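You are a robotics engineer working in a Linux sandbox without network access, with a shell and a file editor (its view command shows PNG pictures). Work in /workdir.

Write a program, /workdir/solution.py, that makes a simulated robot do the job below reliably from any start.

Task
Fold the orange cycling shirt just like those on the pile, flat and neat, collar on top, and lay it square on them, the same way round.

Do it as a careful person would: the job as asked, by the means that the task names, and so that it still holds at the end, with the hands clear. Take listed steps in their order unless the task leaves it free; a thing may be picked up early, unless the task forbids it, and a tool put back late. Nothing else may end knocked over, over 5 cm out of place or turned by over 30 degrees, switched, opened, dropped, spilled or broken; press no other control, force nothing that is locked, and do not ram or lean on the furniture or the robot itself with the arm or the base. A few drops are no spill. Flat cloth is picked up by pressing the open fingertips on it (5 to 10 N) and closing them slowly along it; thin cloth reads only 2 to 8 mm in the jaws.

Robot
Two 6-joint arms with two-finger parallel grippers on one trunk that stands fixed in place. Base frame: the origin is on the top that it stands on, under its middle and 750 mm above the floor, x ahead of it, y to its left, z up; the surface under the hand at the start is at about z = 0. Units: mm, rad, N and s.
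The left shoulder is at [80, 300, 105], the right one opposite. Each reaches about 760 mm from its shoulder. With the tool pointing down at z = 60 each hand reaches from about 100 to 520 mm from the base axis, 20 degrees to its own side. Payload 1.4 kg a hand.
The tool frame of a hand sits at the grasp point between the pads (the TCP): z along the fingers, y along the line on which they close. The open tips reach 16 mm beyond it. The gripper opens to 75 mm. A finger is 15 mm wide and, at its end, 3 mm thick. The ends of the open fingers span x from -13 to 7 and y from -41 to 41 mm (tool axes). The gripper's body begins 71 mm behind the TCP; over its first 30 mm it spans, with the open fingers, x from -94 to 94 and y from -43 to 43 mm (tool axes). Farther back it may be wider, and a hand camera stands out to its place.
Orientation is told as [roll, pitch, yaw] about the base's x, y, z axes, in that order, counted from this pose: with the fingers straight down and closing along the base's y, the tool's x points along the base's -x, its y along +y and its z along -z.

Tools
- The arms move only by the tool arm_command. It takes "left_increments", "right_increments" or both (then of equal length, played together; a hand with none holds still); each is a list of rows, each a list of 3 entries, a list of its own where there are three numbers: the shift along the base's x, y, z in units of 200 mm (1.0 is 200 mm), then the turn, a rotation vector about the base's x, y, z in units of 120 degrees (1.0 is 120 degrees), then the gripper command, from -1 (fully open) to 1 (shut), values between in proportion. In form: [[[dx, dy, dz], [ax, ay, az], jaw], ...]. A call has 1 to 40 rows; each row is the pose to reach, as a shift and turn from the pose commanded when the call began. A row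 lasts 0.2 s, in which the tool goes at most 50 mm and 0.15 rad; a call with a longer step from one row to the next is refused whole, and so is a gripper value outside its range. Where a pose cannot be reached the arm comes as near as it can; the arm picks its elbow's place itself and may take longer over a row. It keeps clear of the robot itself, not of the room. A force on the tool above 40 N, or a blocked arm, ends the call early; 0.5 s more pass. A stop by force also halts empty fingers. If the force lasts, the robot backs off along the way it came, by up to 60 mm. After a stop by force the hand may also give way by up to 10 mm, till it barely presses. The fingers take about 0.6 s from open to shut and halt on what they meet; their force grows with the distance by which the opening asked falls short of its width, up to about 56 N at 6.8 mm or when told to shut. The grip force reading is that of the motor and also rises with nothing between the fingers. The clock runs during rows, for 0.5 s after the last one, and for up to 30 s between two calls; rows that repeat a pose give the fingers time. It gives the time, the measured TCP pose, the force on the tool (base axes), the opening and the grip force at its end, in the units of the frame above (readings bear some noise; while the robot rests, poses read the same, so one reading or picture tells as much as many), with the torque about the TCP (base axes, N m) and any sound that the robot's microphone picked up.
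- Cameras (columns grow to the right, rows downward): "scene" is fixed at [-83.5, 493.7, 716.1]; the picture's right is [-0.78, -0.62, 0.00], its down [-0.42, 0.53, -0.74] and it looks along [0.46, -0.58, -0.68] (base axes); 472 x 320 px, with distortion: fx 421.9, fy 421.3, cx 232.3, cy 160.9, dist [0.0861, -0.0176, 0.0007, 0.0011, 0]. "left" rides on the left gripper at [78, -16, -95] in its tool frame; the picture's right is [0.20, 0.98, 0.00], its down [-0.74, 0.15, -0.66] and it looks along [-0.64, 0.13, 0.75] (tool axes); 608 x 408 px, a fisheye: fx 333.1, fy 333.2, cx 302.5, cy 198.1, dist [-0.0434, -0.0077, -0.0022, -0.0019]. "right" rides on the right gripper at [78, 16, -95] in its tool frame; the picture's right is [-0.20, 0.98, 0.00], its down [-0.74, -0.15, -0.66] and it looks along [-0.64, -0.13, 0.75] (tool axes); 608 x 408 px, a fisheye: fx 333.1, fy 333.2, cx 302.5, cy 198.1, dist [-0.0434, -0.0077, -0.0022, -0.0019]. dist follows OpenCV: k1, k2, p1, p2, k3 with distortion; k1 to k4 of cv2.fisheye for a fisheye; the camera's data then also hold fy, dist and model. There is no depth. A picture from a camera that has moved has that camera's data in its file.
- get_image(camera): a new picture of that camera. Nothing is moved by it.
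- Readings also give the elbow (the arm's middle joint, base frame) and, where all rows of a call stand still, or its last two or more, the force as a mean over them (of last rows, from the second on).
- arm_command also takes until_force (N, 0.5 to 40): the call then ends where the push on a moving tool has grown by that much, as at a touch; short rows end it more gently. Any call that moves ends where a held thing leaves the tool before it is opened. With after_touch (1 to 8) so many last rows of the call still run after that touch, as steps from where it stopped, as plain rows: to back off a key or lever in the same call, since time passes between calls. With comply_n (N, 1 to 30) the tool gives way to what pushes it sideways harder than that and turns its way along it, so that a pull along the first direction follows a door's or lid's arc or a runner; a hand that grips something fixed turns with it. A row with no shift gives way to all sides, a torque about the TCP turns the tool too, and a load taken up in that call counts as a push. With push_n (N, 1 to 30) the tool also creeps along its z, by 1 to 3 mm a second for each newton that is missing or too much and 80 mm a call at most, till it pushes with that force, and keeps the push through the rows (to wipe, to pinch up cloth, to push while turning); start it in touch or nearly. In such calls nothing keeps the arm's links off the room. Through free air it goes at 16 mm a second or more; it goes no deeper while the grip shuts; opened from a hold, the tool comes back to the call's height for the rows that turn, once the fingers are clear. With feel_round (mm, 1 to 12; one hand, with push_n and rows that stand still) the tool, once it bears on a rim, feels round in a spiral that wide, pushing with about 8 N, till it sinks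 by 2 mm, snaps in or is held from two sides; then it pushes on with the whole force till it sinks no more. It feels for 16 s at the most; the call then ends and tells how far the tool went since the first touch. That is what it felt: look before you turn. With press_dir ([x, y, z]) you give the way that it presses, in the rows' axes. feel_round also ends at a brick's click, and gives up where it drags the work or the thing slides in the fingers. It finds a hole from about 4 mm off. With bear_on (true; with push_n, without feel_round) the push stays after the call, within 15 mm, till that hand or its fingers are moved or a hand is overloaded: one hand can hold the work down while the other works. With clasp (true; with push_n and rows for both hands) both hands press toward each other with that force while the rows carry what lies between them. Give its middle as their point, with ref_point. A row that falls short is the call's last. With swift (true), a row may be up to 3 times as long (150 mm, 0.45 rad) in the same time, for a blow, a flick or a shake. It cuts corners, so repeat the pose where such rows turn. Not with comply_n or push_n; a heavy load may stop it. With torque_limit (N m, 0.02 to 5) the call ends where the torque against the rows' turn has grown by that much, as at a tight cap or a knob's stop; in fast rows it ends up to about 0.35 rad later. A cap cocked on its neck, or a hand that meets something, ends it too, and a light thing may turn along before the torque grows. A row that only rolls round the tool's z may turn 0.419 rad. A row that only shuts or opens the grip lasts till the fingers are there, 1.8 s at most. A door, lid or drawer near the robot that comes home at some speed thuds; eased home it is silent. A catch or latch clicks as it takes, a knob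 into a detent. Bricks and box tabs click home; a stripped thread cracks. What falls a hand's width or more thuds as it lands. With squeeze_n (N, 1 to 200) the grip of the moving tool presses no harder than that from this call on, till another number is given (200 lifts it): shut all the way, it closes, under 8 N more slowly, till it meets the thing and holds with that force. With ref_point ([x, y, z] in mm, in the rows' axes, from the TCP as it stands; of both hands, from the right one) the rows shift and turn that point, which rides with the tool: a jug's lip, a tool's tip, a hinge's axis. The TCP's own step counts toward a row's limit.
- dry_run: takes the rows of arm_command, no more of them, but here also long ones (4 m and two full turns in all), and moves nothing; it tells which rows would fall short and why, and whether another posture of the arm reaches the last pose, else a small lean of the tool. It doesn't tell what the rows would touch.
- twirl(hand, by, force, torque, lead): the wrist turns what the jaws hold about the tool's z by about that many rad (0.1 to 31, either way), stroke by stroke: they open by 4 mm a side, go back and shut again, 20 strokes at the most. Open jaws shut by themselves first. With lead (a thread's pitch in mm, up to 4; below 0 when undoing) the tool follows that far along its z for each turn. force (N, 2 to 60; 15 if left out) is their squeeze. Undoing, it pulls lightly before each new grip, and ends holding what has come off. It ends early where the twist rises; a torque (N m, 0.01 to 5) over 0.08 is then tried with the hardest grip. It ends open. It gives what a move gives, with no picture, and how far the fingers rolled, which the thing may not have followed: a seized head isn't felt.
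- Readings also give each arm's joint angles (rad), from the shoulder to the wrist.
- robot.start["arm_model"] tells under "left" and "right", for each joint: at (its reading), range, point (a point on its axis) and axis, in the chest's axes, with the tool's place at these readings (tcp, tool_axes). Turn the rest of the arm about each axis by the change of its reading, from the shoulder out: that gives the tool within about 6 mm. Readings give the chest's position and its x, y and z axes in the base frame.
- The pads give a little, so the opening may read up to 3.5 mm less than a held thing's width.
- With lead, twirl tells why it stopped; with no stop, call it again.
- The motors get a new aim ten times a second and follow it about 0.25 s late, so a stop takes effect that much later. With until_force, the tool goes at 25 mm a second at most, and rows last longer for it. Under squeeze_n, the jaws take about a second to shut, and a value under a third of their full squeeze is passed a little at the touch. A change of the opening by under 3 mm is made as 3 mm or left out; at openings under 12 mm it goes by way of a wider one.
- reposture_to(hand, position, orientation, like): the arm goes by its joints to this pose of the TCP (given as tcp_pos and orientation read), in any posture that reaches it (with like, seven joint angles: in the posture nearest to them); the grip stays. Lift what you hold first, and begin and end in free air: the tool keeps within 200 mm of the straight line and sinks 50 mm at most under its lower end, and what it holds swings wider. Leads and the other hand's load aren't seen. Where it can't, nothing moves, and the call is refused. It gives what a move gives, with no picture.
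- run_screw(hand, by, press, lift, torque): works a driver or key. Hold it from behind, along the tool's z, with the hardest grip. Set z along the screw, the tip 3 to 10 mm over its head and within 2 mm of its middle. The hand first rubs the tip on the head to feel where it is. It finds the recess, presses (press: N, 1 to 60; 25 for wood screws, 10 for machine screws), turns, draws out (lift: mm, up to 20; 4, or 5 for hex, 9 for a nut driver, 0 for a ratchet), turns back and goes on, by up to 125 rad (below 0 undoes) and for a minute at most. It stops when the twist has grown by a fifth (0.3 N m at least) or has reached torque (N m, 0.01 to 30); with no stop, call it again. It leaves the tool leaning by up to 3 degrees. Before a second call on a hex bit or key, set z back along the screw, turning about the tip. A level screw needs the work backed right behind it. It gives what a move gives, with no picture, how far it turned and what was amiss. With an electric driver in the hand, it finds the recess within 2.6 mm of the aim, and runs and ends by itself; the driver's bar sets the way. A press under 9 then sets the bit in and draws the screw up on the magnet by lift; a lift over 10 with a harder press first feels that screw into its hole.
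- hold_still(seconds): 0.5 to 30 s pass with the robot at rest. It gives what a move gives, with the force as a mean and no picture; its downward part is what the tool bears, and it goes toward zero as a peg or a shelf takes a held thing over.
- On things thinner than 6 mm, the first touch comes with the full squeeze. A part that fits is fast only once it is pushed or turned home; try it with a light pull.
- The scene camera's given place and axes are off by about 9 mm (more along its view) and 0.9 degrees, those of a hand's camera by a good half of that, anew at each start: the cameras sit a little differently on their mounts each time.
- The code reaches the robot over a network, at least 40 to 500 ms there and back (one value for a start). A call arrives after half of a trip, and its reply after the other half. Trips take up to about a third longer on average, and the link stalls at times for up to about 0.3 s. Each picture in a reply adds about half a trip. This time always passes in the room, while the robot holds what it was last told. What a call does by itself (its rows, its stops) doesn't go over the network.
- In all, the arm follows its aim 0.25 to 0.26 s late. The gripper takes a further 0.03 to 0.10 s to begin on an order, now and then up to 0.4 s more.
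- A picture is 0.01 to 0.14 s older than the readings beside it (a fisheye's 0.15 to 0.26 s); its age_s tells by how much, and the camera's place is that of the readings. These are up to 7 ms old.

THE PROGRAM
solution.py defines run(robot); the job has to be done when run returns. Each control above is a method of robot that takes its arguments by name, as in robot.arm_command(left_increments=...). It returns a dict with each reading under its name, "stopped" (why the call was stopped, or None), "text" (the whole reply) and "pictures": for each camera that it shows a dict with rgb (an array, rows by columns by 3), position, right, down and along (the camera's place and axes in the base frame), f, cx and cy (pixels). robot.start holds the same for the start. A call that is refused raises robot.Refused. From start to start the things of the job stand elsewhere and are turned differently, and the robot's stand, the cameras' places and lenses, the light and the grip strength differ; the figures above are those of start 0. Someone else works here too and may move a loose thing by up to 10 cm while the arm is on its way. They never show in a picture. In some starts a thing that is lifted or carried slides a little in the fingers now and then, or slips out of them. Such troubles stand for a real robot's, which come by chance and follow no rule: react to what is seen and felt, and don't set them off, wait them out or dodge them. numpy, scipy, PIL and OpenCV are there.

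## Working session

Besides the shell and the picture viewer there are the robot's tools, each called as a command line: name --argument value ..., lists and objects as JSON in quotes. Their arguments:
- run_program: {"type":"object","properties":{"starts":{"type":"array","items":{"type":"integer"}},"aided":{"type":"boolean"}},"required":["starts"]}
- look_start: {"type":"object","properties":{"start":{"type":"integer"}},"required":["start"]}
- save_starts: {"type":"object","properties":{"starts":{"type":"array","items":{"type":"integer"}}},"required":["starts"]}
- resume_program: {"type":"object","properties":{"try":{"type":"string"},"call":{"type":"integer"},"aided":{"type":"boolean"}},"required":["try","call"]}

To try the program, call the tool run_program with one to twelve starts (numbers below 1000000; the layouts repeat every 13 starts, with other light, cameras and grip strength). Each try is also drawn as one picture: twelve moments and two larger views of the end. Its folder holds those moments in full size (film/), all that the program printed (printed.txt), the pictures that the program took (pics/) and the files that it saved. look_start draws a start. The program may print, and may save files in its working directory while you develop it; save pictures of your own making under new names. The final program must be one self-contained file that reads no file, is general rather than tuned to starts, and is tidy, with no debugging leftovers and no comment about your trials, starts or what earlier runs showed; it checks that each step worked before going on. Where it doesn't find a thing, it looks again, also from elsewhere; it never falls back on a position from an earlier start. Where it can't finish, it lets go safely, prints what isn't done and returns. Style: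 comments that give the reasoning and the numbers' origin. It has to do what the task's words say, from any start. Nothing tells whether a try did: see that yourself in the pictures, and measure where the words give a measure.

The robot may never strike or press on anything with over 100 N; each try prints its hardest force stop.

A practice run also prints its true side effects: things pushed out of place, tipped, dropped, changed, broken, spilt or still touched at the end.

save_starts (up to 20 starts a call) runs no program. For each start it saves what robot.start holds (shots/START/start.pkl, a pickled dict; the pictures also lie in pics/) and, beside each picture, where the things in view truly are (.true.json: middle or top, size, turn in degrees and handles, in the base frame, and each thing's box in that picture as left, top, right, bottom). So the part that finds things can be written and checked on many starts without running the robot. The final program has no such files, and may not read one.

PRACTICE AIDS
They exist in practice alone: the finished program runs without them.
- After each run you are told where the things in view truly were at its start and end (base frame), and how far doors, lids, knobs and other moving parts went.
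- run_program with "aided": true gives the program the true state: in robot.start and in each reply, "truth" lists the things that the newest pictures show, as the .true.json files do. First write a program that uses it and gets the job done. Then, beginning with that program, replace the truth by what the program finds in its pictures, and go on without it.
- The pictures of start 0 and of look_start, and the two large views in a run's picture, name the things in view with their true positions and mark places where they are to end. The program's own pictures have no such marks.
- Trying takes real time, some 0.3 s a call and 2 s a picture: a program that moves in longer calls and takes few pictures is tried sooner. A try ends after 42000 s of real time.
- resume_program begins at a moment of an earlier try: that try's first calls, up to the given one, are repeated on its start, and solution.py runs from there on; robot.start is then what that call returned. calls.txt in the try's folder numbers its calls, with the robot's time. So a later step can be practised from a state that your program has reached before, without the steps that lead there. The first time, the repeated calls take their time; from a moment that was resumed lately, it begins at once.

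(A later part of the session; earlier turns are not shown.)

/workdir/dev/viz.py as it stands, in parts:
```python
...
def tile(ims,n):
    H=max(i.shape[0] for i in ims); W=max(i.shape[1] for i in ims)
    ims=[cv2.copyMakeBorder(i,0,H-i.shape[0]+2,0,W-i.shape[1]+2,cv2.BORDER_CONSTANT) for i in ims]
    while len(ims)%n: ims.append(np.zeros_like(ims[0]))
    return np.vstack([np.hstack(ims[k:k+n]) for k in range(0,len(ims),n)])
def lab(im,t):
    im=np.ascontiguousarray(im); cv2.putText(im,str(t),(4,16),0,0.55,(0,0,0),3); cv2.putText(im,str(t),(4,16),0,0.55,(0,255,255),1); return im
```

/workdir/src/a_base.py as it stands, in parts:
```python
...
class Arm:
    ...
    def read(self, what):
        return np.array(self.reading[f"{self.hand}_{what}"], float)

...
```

View /workdir/dev/m.png

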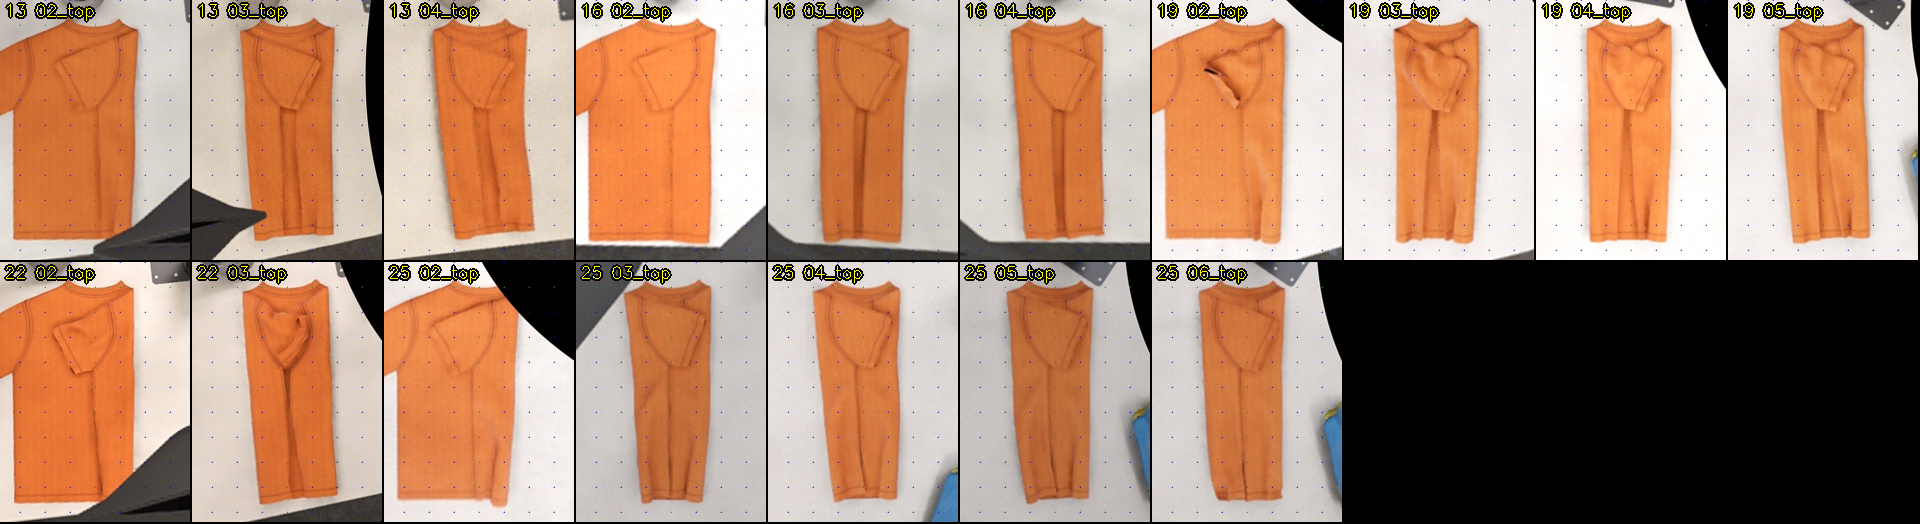

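```bash
cd /workdir; for s in 48 46; do echo "#### $s"; grep -v PLANDETAIL runs/021_start$s/log.txt | sed -n '/== push_pile/,$p' | awk '/== lay/{skip=1} /== push_pile/{skip=0} !skip' | grep -v ' sw ' | sed 's/gap 7[0-9.]* q.*\]//; s/n=[0-9]* //' | grep -vE 'STEPS|LAYSTRAIN|PLAN|==' | cut -c1-110; done
```

```text
#### 48
GOAL [  3. 330.   0.] [311.97  79.35] -1.62
 t=139.7 l tip [324. 538.  82.] err [-1. -0.  2.] lean 12 hd -179 F [-1.3 -0.4 -1.3]    
 t=141.5 l tip [326. 538.   2.] err [ 1. -0.  3.] lean 21 hd 178 F [-3.2 -4.6 -0.2]    
 t=142.6 l tip [327. 542.  -1.] err [ 1. -7. 15.] lean 21 hd 178 F [0.4 0.5 4.5]    
 t=143.7 l tip [325. 537.   9.] err [ 0. -1. -4.] lean 22 hd 178 F [-1.  -1.1 -2. ]    
 t=144.8 l tip [322. 521.   1.] err [-2.  1. -3.] lean 22 hd 178 F [ 2.6  4.3 -0.9]    
PUSHING 0.38 -3.12 0.38
 t=146.5 l tip [321. 448.   3.] err [-1.  5. -4.] lean 21 hd 178 F [ 4.   4.1 -1.6]    
PUSHING 0.38 -0.92 2.84
 t=148.1 l tip [321. 381.   6.] err [ 1.  4. -1.] lean 17 hd 178 F [2.7 2.7 0.3]    
PUSHING 0.38 2.68 3.75
 t=149.6 l tip [319. 316.   3.] err [ 1.  5. -3.] lean 16 hd 178 F [1.1 1.2 0.1]    
PUSHING 0.38 -0.09 2.14
 t=151.1 l tip [318. 249.   3.] err [ 1.  4. -3.] lean 16 hd 178 F [1.6 1.9 0.2]    
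PUSHING 0.38 0.32 2.47
 t=152.5 l tip [317. 182.   4.] err [ 2.  3. -2.] lean 16 hd 179 F [-0.1  1.4 -0.5]    
PUSHING 0.38 0.93 2.52
 t=154.3 l tip [317. 207. 118.] err [-1. -0. -4.] lean 16 hd 179 F [-0.5 -0.8 -1.4]    
PILE [312.  77.] 4.2 220.0 179.0 42.0
PACKET right [ 393. -176.] 187.6 226.0 173.0
GOAL [  1. 120.  -1.] [310.13 196.97] -2.72
 t=206.3 r tip [317. -52.  80.] err [ 1. -0. -0.] lean 21 hd -176 F [4.3 2.4 1.3]    
 t=208.2 r tip [317. -52.   6.] err [2. 1. 6.] lean 22 hd -176 F [ 1.  -0.5  6.3]    
 t=209.3 r tip [316. -52.   6.] err [11. 11. 13.] lean 22 hd -176 F [1.5 1.5 5.6]    
 t=210.3 r tip [314. -54.  12.] err [-1. -2. -7.] lean 21 hd -176 F [-0.1 -0.4 -0.7]    
 t=211.4 r tip [311. -37.  11.] err [-2. -3.  0.] lean 22 hd -176 F [-1.1 -1.5  0.1]    
PUSHING 7.23 7.22 7.23
 t=213.1 r tip [305.  31.  12.] err [-0. -7.  1.] lean 21 hd -179 F [-0.7 -4.4  2.3]    
PUSHING 7.23 8.53 7.23
 t=214.6 r tip [300.  89.  14.] err [-0. -9.  4.] lean 21 hd 177 F [-2.1 -6.   0.1]    
PUSHING 7.23 10.12 6.32
 t=216.6 r tip [299.  63. 124.] err [ 0. -1. -8.] lean 20 hd 177 F [-0.7  0.2 -2.4]    
PACKET left [313. 196.] -9.6 238.0 184.0
GOAL [  1. 210.   1.] [315.28 398.84] 6.14
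 t=226.0 l tip [307.  60.  83.] err [-2.  0.  3.] lean 16 hd -8 F [-1.4  0.8 -0.4]    
 t=227.9 l tip [309.  59.   5.] err [ 1. -1.  6.] lean 21 hd -6 F [-0.3  0.   1.6]    
 t=228.8 l tip [308.  56.   0.] err [ 1.  6. 13.] lean 20 hd -5 F [0.6 1.2 4.6]    
 t=229.9 l tip [307.  62.  10.] err [-1.  2. -4.] lean 22 hd -6 F [ 0.8 -2.9 -2.2]    
 t=231.1 l tip [307.  77.   3.] err [-3. -1. -3.] lean 22 hd -6 F [ 1.7 -4.3 -0.1]    
PUSHING 1.63 -1.09 1.63
 t=232.8 l tip [322. 155.   3.] err [-2. -4. -4.] lean 21 hd -2 F [-0.2 -3.5  0. ]    
PUSHING 1.63 -0.12 3.53
 t=234.6 l tip [330. 226.   6.] err [ 0. -4. -2.] lean 17 hd 2 F [ 1.3 -1.9 -0.1]    
PUSHING 1.63 3.05 4.76
 t=236.2 l tip [332. 296.   4.] err [-0. -4. -3.] lean 16 hd 6 F [ 2.5 -2.9 -1.4]    
PUSHING 1.63 0.83 3.76
 t=238.0 l tip [332. 273. 117.] err [-2.  1. -5.] lean 17 hd 6 F [-0.3  1.5 -1.5]    
PACKET left [306. 413.] 0.5 237.0 184.0
HOME [-11.82  -2.64] 0.1
real 2794
#### 46
GOAL [ 0. 90.  0.] [354.79 458.25] -21.68
 t=137.9 l tip [131. 547.  85.] err [-1.  0.  6.] lean 21 hd 68 F [ 0.3 -2.1  0. ]    
 t=139.7 l tip [130. 549.  10.] err [-2.  1. 10.] lean 21 hd 68 F [ 0.9  1.7 10.6]    
 t=140.5 l tip [129. 548.  10.] err [2. 6. 8.] lean 21 hd 68 F [ 0.6 -0.5  5.1]    
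 t=141.5 l tip [130. 544.  21.] err [-1. -3. -3.] lean 22 hd 68 F [-0.1 -2.3 -1.3]    
 t=142.4 l tip [146. 540.  15.] err [-3. -0. -1.] lean 21 hd 68 F [-1.   2.1  0.1]    
PUSHING 11.65 11.25 11.65
 t=143.8 l tip [198. 521.  14.] err [-3.  1. -1.] lean 21 hd 68 F [0.  4.4 0.1]    
PUSHING 11.65 10.71 11.92
 t=145.0 l tip [239. 501.  16.] err [-4. -2. -1.] lean 21 hd 68 F [-1.7 -1.4 -1. ]    
PUSHING 11.65 11.96 12.58
 t=146.7 l tip [217. 510. 129.] err [ 1. -1. -5.] lean 21 hd 68 F [ 0.6 -1.3 -1.7]    
PILE [357. 458.] 339.2 220.0 177.0 42.0
GOAL [  3. 390.   1.] [292.1   76.26] 1.54
 t=153.3 l tip [396. 583.  86.] err [-1.  2.  6.] lean 3 hd 162 F [0.5 0.2 1. ]    
 t=155.3 l tip [397. 581.  10.] err [ 1. -0. 13.] lean 5 hd 161 F [ 0.6 -0.1  1.6]   stopped in row 6 (left ha
 t=156.4 l tip [397. 582.   8.] err [ 1. -2. 17.] lean 5 hd 161 F [-0.5 -1.6  5.2]    
 t=157.6 l tip [395. 579.  14.] err [ -2.  -1. -10.] lean 6 hd 162 F [ 4.9  4.8 -0.7]    
 t=158.6 l tip [391. 567.  11.] err [ 1.  3. -3.] lean 9 hd 161 F [2.5 3.2 1.2]    
PUSHING 12.58 9.28 12.58
 t=160.2 l tip [359. 498.  11.] err [-0.  5. -8.] lean 21 hd 163 F [4.4 5.6 0.2]    
PUSHING 12.58 7.36 14.88
 t=161.8 l tip [337. 437.  21.] err [ 2.  6. -1.] lean 17 hd 166 F [2.9 5.  1.6]    
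PUSHING 12.58 17.74 18.53
 t=163.2 l tip [316. 374.  13.] err [-1.  6. -5.] lean 17 hd 170 F [3.4 3.3 0.3]    
PUSHING 12.58 10.49 14.92
 t=164.6 l tip [302. 310.  18.] err [ 1.  5. -1.] lean 16 hd 174 F [ 2.3  2.5 -0.1]    
PUSHING 12.58 15.04 16.38
 t=166.0 l tip [294. 245.  18.] err [4. 5. 1.] lean 16 hd 178 F [2.2 3.2 2.9]    
PUSHING 12.58 15.3 14.65
 t=167.4 l tip [290. 179.  21.] err [6. 4. 4.] lean 21 hd -178 F [1.6 3.2 3.1]    
PUSHING 12.58 16.94 12.75
 t=169.2 l tip [287. 204. 134.] err [-2.  0. -5.] lean 21 hd -178 F [-2.1  0.3 -3.6]    
PILE [310.  77.] 6.8 220.0 177.0 42.0
PACKET right [ 392. -163.] 186.1 226.0 177.0
GOAL [  1. 390.  -1.] [339.81 463.16] -15.55
 t=222.6 l tip [325. -50.  94.] err [ 6.  1. 14.] lean 4 hd 5 F [-2.7  4.   0. ]    
 t=224.4 l tip [327. -49.  10.] err [ 7.  2. 13.] lean 6 hd 5 F [-1.4  3.1  0.1]    
 t=225.2 l tip [326. -52.   9.] err [ 8.  3. 18.] lean 6 hd 5 F [ 2.4 -2.6  5. ]    
 t=226.4 l tip [326. -48.  28.] err [6. 3. 3.] lean 6 hd 5 F [ 3.3 -5.2  0.5]    
 t=227.4 l tip [321. -32.  20.] err [4. 1. 5.] lean 9 hd 5 F [0.6 0.6 0.1]    
PUSHING 13.34 18.52 13.34
 t=229.0 l tip [309.  40.  15.] err [ 5. -3.  1.] lean 21 hd 4 F [ 4.4 -6.4 -0.2]    
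PUSHING 13.34 11.08 9.72
 t=230.6 l tip [302. 105.  18.] err [ 6. -3.  4.] lean 17 hd 0 F [ 3.1 -5.6 -0.6]    
PUSHING 13.34 15.29 11.3
 t=232.0 l tip [300. 168.  20.] err [ 7. -5.  7.] lean 16 hd -3 F [ 2.2 -4.1  0.5]    
PUSHING 13.34 17.1 9.94
 t=233.4 l tip [300. 234.  18.] err [ 7. -5.  8.] lean 16 hd -7 F [ 1.7 -2.9  0.9]    
PUSHING 13.34 14.99 7.31
 t=234.8 l tip [305. 301.  15.] err [ 6. -4.  6.] lean 16 hd -11 F [ 1.3 -3.2 -0.5]    
PUSHING 13.34 12.69 6.16
 t=236.2 l tip [314. 368.  15.] err [ 6. -2.  5.] lean 20 hd -16 F [ 1.3 -0.7  0.4]    
PUSHING 13.34 11.2 6.62
 t=237.9 l tip [313. 344. 137.] err [5. 1. 4.] lean 20 hd -15 F [-0.1  1.5 -1.3]    
PACKET left [327. 466.] -14.3 230.0 185.0
GOAL [ 2. 75. -1.] [267.99 483.77] -20.56
 t=245.9 l tip [485. 413.  90.] err [ 3.  1. 10.] lean 3 hd 72 F [-1.4 -0.5 -0.8]    
 t=247.9 l tip [486. 415.   9.] err [ 4.  3. 11.] lean 7 hd 72 F [-2.5  0.1  2.5]    
 t=248.7 l tip [486. 415.   8.] err [ 2.  5. 18.] lean 7 hd 72 F [-6.1 -0.4  1.5]    
 t=250.0 l tip [487. 417.  26.] err [5. 4. 2.] lean 6 hd 72 F [8.1 1.3 0.6]    
 t=251.1 l tip [470. 418.  16.] err [5. 0. 2.] lean 10 hd 72 F [ 4.4 -0.3 -0.5]    
PUSHING 11.78 14.3 11.78
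 t=252.3 l tip [422. 426.  15.] err [ 7. -1.  2.] lean 18 hd 71 F [-3.5 -1.3 -2.4]    
PUSHING 11.78 11.79 10.01
 t=253.5 l tip [387. 436.  15.] err [ 9. -0.  2.] lean 21 hd 70 F [5.4 0.7 0.6]    
PUSHING 11.78 11.77 10.0
 t=255.5 l tip [414. 432. 135.] err [4. 4. 2.] lean 14 hd 70 F [6.  1.1 2.5]    
PACKET left [274. 483.] -15.1 230.0 186.0
GOAL [ 2. 30. -2.] [258.02 485.98] -20.48
 t=262.6 l tip [430. 423.  92.] err [ 4.  2. 12.] lean 8 hd 71 F [-7.  -1.9 -1.9]    
 t=264.4 l tip [430. 423.  10.] err [ 3.  2. 10.] lean 17 hd 73 F [-5.5 -0.8 -0.3]    
 t=265.2 l tip [431. 422.   8.] err [-3.  4. 17.] lean 17 hd 73 F [4.5 2.  4.5]    
 t=266.4 l tip [431. 424.  25.] err [4. 3. 3.] lean 16 hd 72 F [6.1 0.5 0.4]    
 t=267.4 l tip [413. 426.  16.] err [ 3. -0.  2.] lean 19 hd 72 F [ 4.4 -0.5 -0.2]    
PUSHING 10.45 12.83 10.45
 t=268.6 l tip [374. 433.  14.] err [ 7. -1.  2.] lean 22 hd 70 F [ 6.4  0.2 -0.3]    
PUSHING 10.45 9.99 8.78
 t=270.4 l tip [403. 426. 134.] err [6. 2. 2.] lean 14 hd 70 F [3.2 1.5 1.6]    
PACKET left [263. 486.] -14.6 229.0 186.0
HOME [ 8.28 -9.3 ] 0.09
real 3041
```

```bash
cd /workdir; for s in 39 40 41 48 42 46; do echo "#### $s"; grep -v PLANDETAIL runs/021_start$s/log.txt | sed -n '/MISFIT/,$p' | awk '/^GOAL/{printf "\n%s |", $0; f=1} /^PUSHING/{if(f){match(prev,/[lr] n=/); a=substr(prev,RSTART,1); match(prev,/lean [0-9]+ hd -?[0-9]+/); printf " %s %s | h %s:", a, substr(prev,RSTART,RLENGTH), $2; f=0}; printf " %.0f", $3} {prev=$0}'; echo; done; python3 - <<'EOF'
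exec(open('/workdir/dev/viz.py').read())
ims=[]
for s in (39,41,48,42):
    fs=sorted(glob.glob(f'runs/021_start{s}/film/*'))
    print(len(fs),fs[-3:])
EOF
```

```text
#### 39

GOAL [ 1. 90. -3.] [308.01 188.43] 6.26 | r lean 22 hd -158 | h 3.62: 7 5 5
GOAL [ 2. 60. -3.] [262.8  194.51] -10.53 | l lean 8 hd 91 | h 4.95: 1 1
GOAL [  1. 270.  -1.] [351.09 452.39] -23.73 | l lean 21 hd -8 | h 6.49: 3 7 8 6 7
#### 40

GOAL [ 1. 90.  1.] [340.8  168.97] 8.25 | r lean 22 hd -177 | h 6.13: 8 9 9
GOAL [ 1. 75.  1.] [337.99 234.54] 9.33 | r lean 22 hd -175 | h 7.61: 11 9 10
GOAL [ 1. 90.  1.] [329.66 316.88] 11.58 | l lean 22 hd 7 | h 5.72: 3 3 6
GOAL [  1. 180.   1.] [299.05 502.64] 15.71 | l lean 22 hd 6 | h 5.09: 2 3 7 4
#### 41

GOAL [ 1. 30.  0.] [355.   202.44] -18.43 | l lean 22 hd -18 | h 4.07: 0 3
GOAL [  1. 300.   3.] [313.01 486.01] 33.83 | l lean 20 hd 160 | h 4.95: 5 4 5 4 4 6
#### 48

GOAL [  1. 120.  -1.] [310.13 196.97] -2.72 | r lean 22 hd -176 | h 7.23: 7 9 10
GOAL [  1. 210.   1.] [315.28 398.84] 6.14 | l lean 22 hd -6 | h 1.63: -1 -0 3 1
#### 42

GOAL [  1. 360.  -2.] [312.62 451.04] -20.89 | l lean 8 hd 19 | h 5.81: 2 2 8 8 6 5 6
GOAL [ 2. 30. -3.] [289.4 462.3] -26.44 | l lean 16 hd 67 | h 2.66: -0 -0
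#### 46

GOAL [  1. 390.  -1.] [339.81 463.16] -15.55 | l lean 9 hd 5 | h 13.34: 19 11 15 17 15 13 11
GOAL [ 2. 75. -1.] [267.99 483.77] -20.56 | l lean 10 hd 72 | h 11.78: 14 12 12
GOAL [ 2. 30. -2.] [258.02 485.98] -20.48 | l lean 19 hd 72 | h 10.45: 13 10
12 ['runs/021_start39/film/09_206s.png', 'runs/021_start39/film/10_242s.png', 'runs/021_start39/film/11_285s.png']
12 ['runs/021_start41/film/09_209s.png', 'runs/021_start41/film/10_231s.png', 'runs/021_start41/film/11_271s.png']
12 ['runs/021_start48/film/09_188s.png', 'runs/021_start48/film/10_209s.png', 'runs/021_start48/film/11_244s.png']
12 ['runs/021_start42/film/09_230s.png', 'runs/021_start42/film/10_288s.png', 'runs/021_start42/film/11_321s.png']
```

View /workdir/runs/021_start41/film.png

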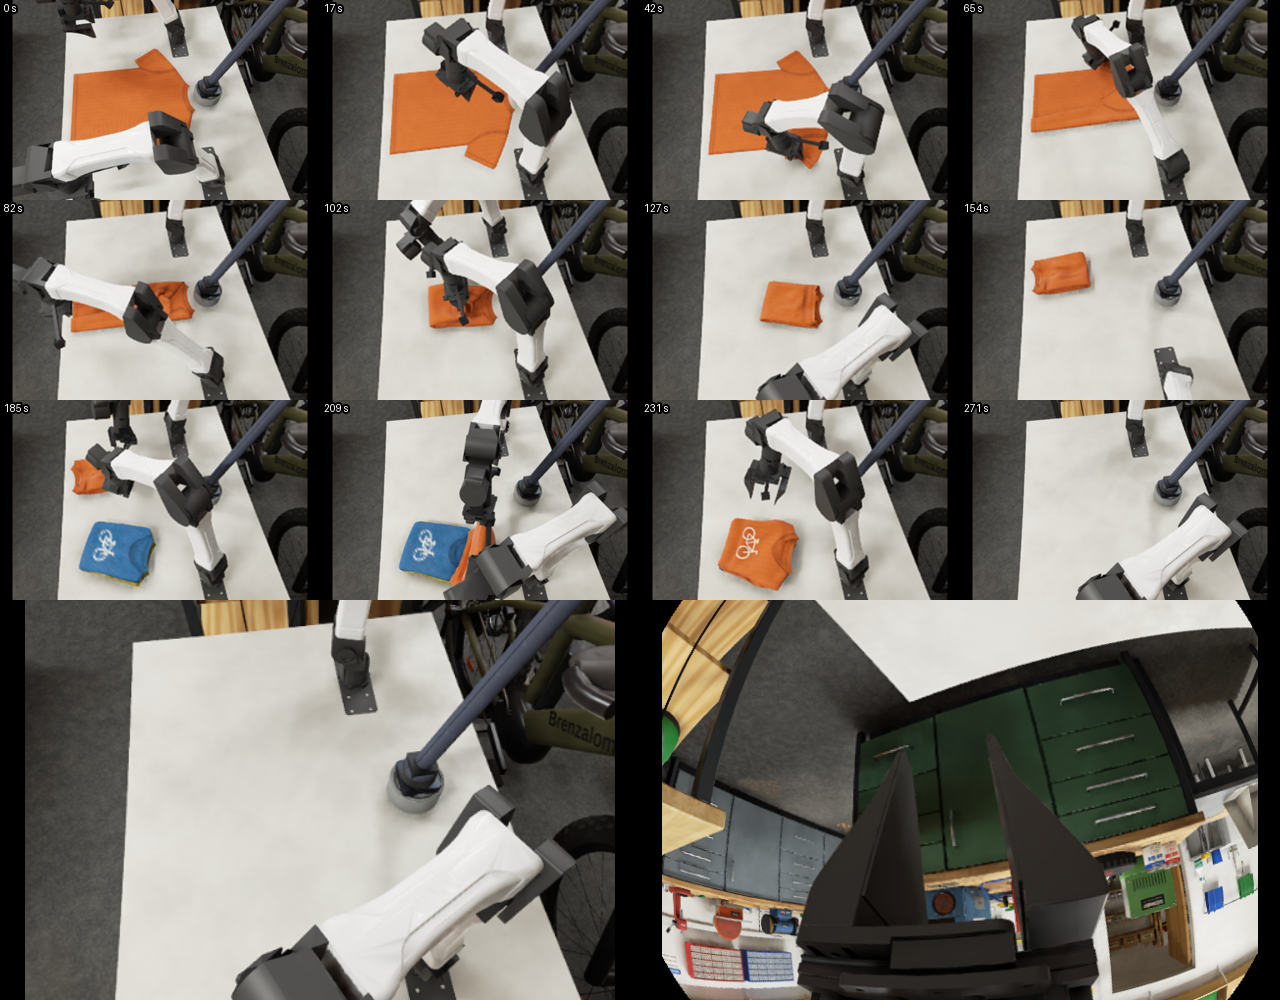

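```bash
cd /workdir; cat > dev/side.py <<'EOF'
exec(open('/workdir/dev/viz.py').read())
ims=[]
for s in sys.argv[2].split(','):
    best=None
    for f in sorted(glob.glob(f'/workdir/runs/{sys.argv[1]}_start{s}/film/*.png'))[-2:]:
        im=cv2.imread(f); h=cv2.cvtColor(im,cv2.COLOR_BGR2HSV)
        m=((h[...,0]<14)&(h[...,0]>4)&(h[...,1]>150)&(h[...,2]>110)).astype(np.uint8); m=cv2.morphologyEx(m,cv2.MORPH_OPEN,np.ones((5,5)))
        n,lb,st,ce=cv2.connectedComponentsWithStats(m)
        if n<2: continue
        i=1+np.argmax(st[1:,4])
        if not best or st[i,4]>.7*best[0]: best=st[i,4],im,ce[i],max(st[i,2:4])
    if best:
        _,im,c,w=best; w=int(max(w,80)*1.3); ims.append(lab(cv2.resize(cv2.getRectSubPix(im,(w,int(w*.8)),tuple(c)),(360,288),interpolation=cv2.INTER_CUBIC),s))
cv2.imwrite('/workdir/dev/m.png',tile(ims,5))
EOF
python3 dev/side.py 021 43,44,45,49,50,51,41,40,46,42
```

```text
(no output)
```

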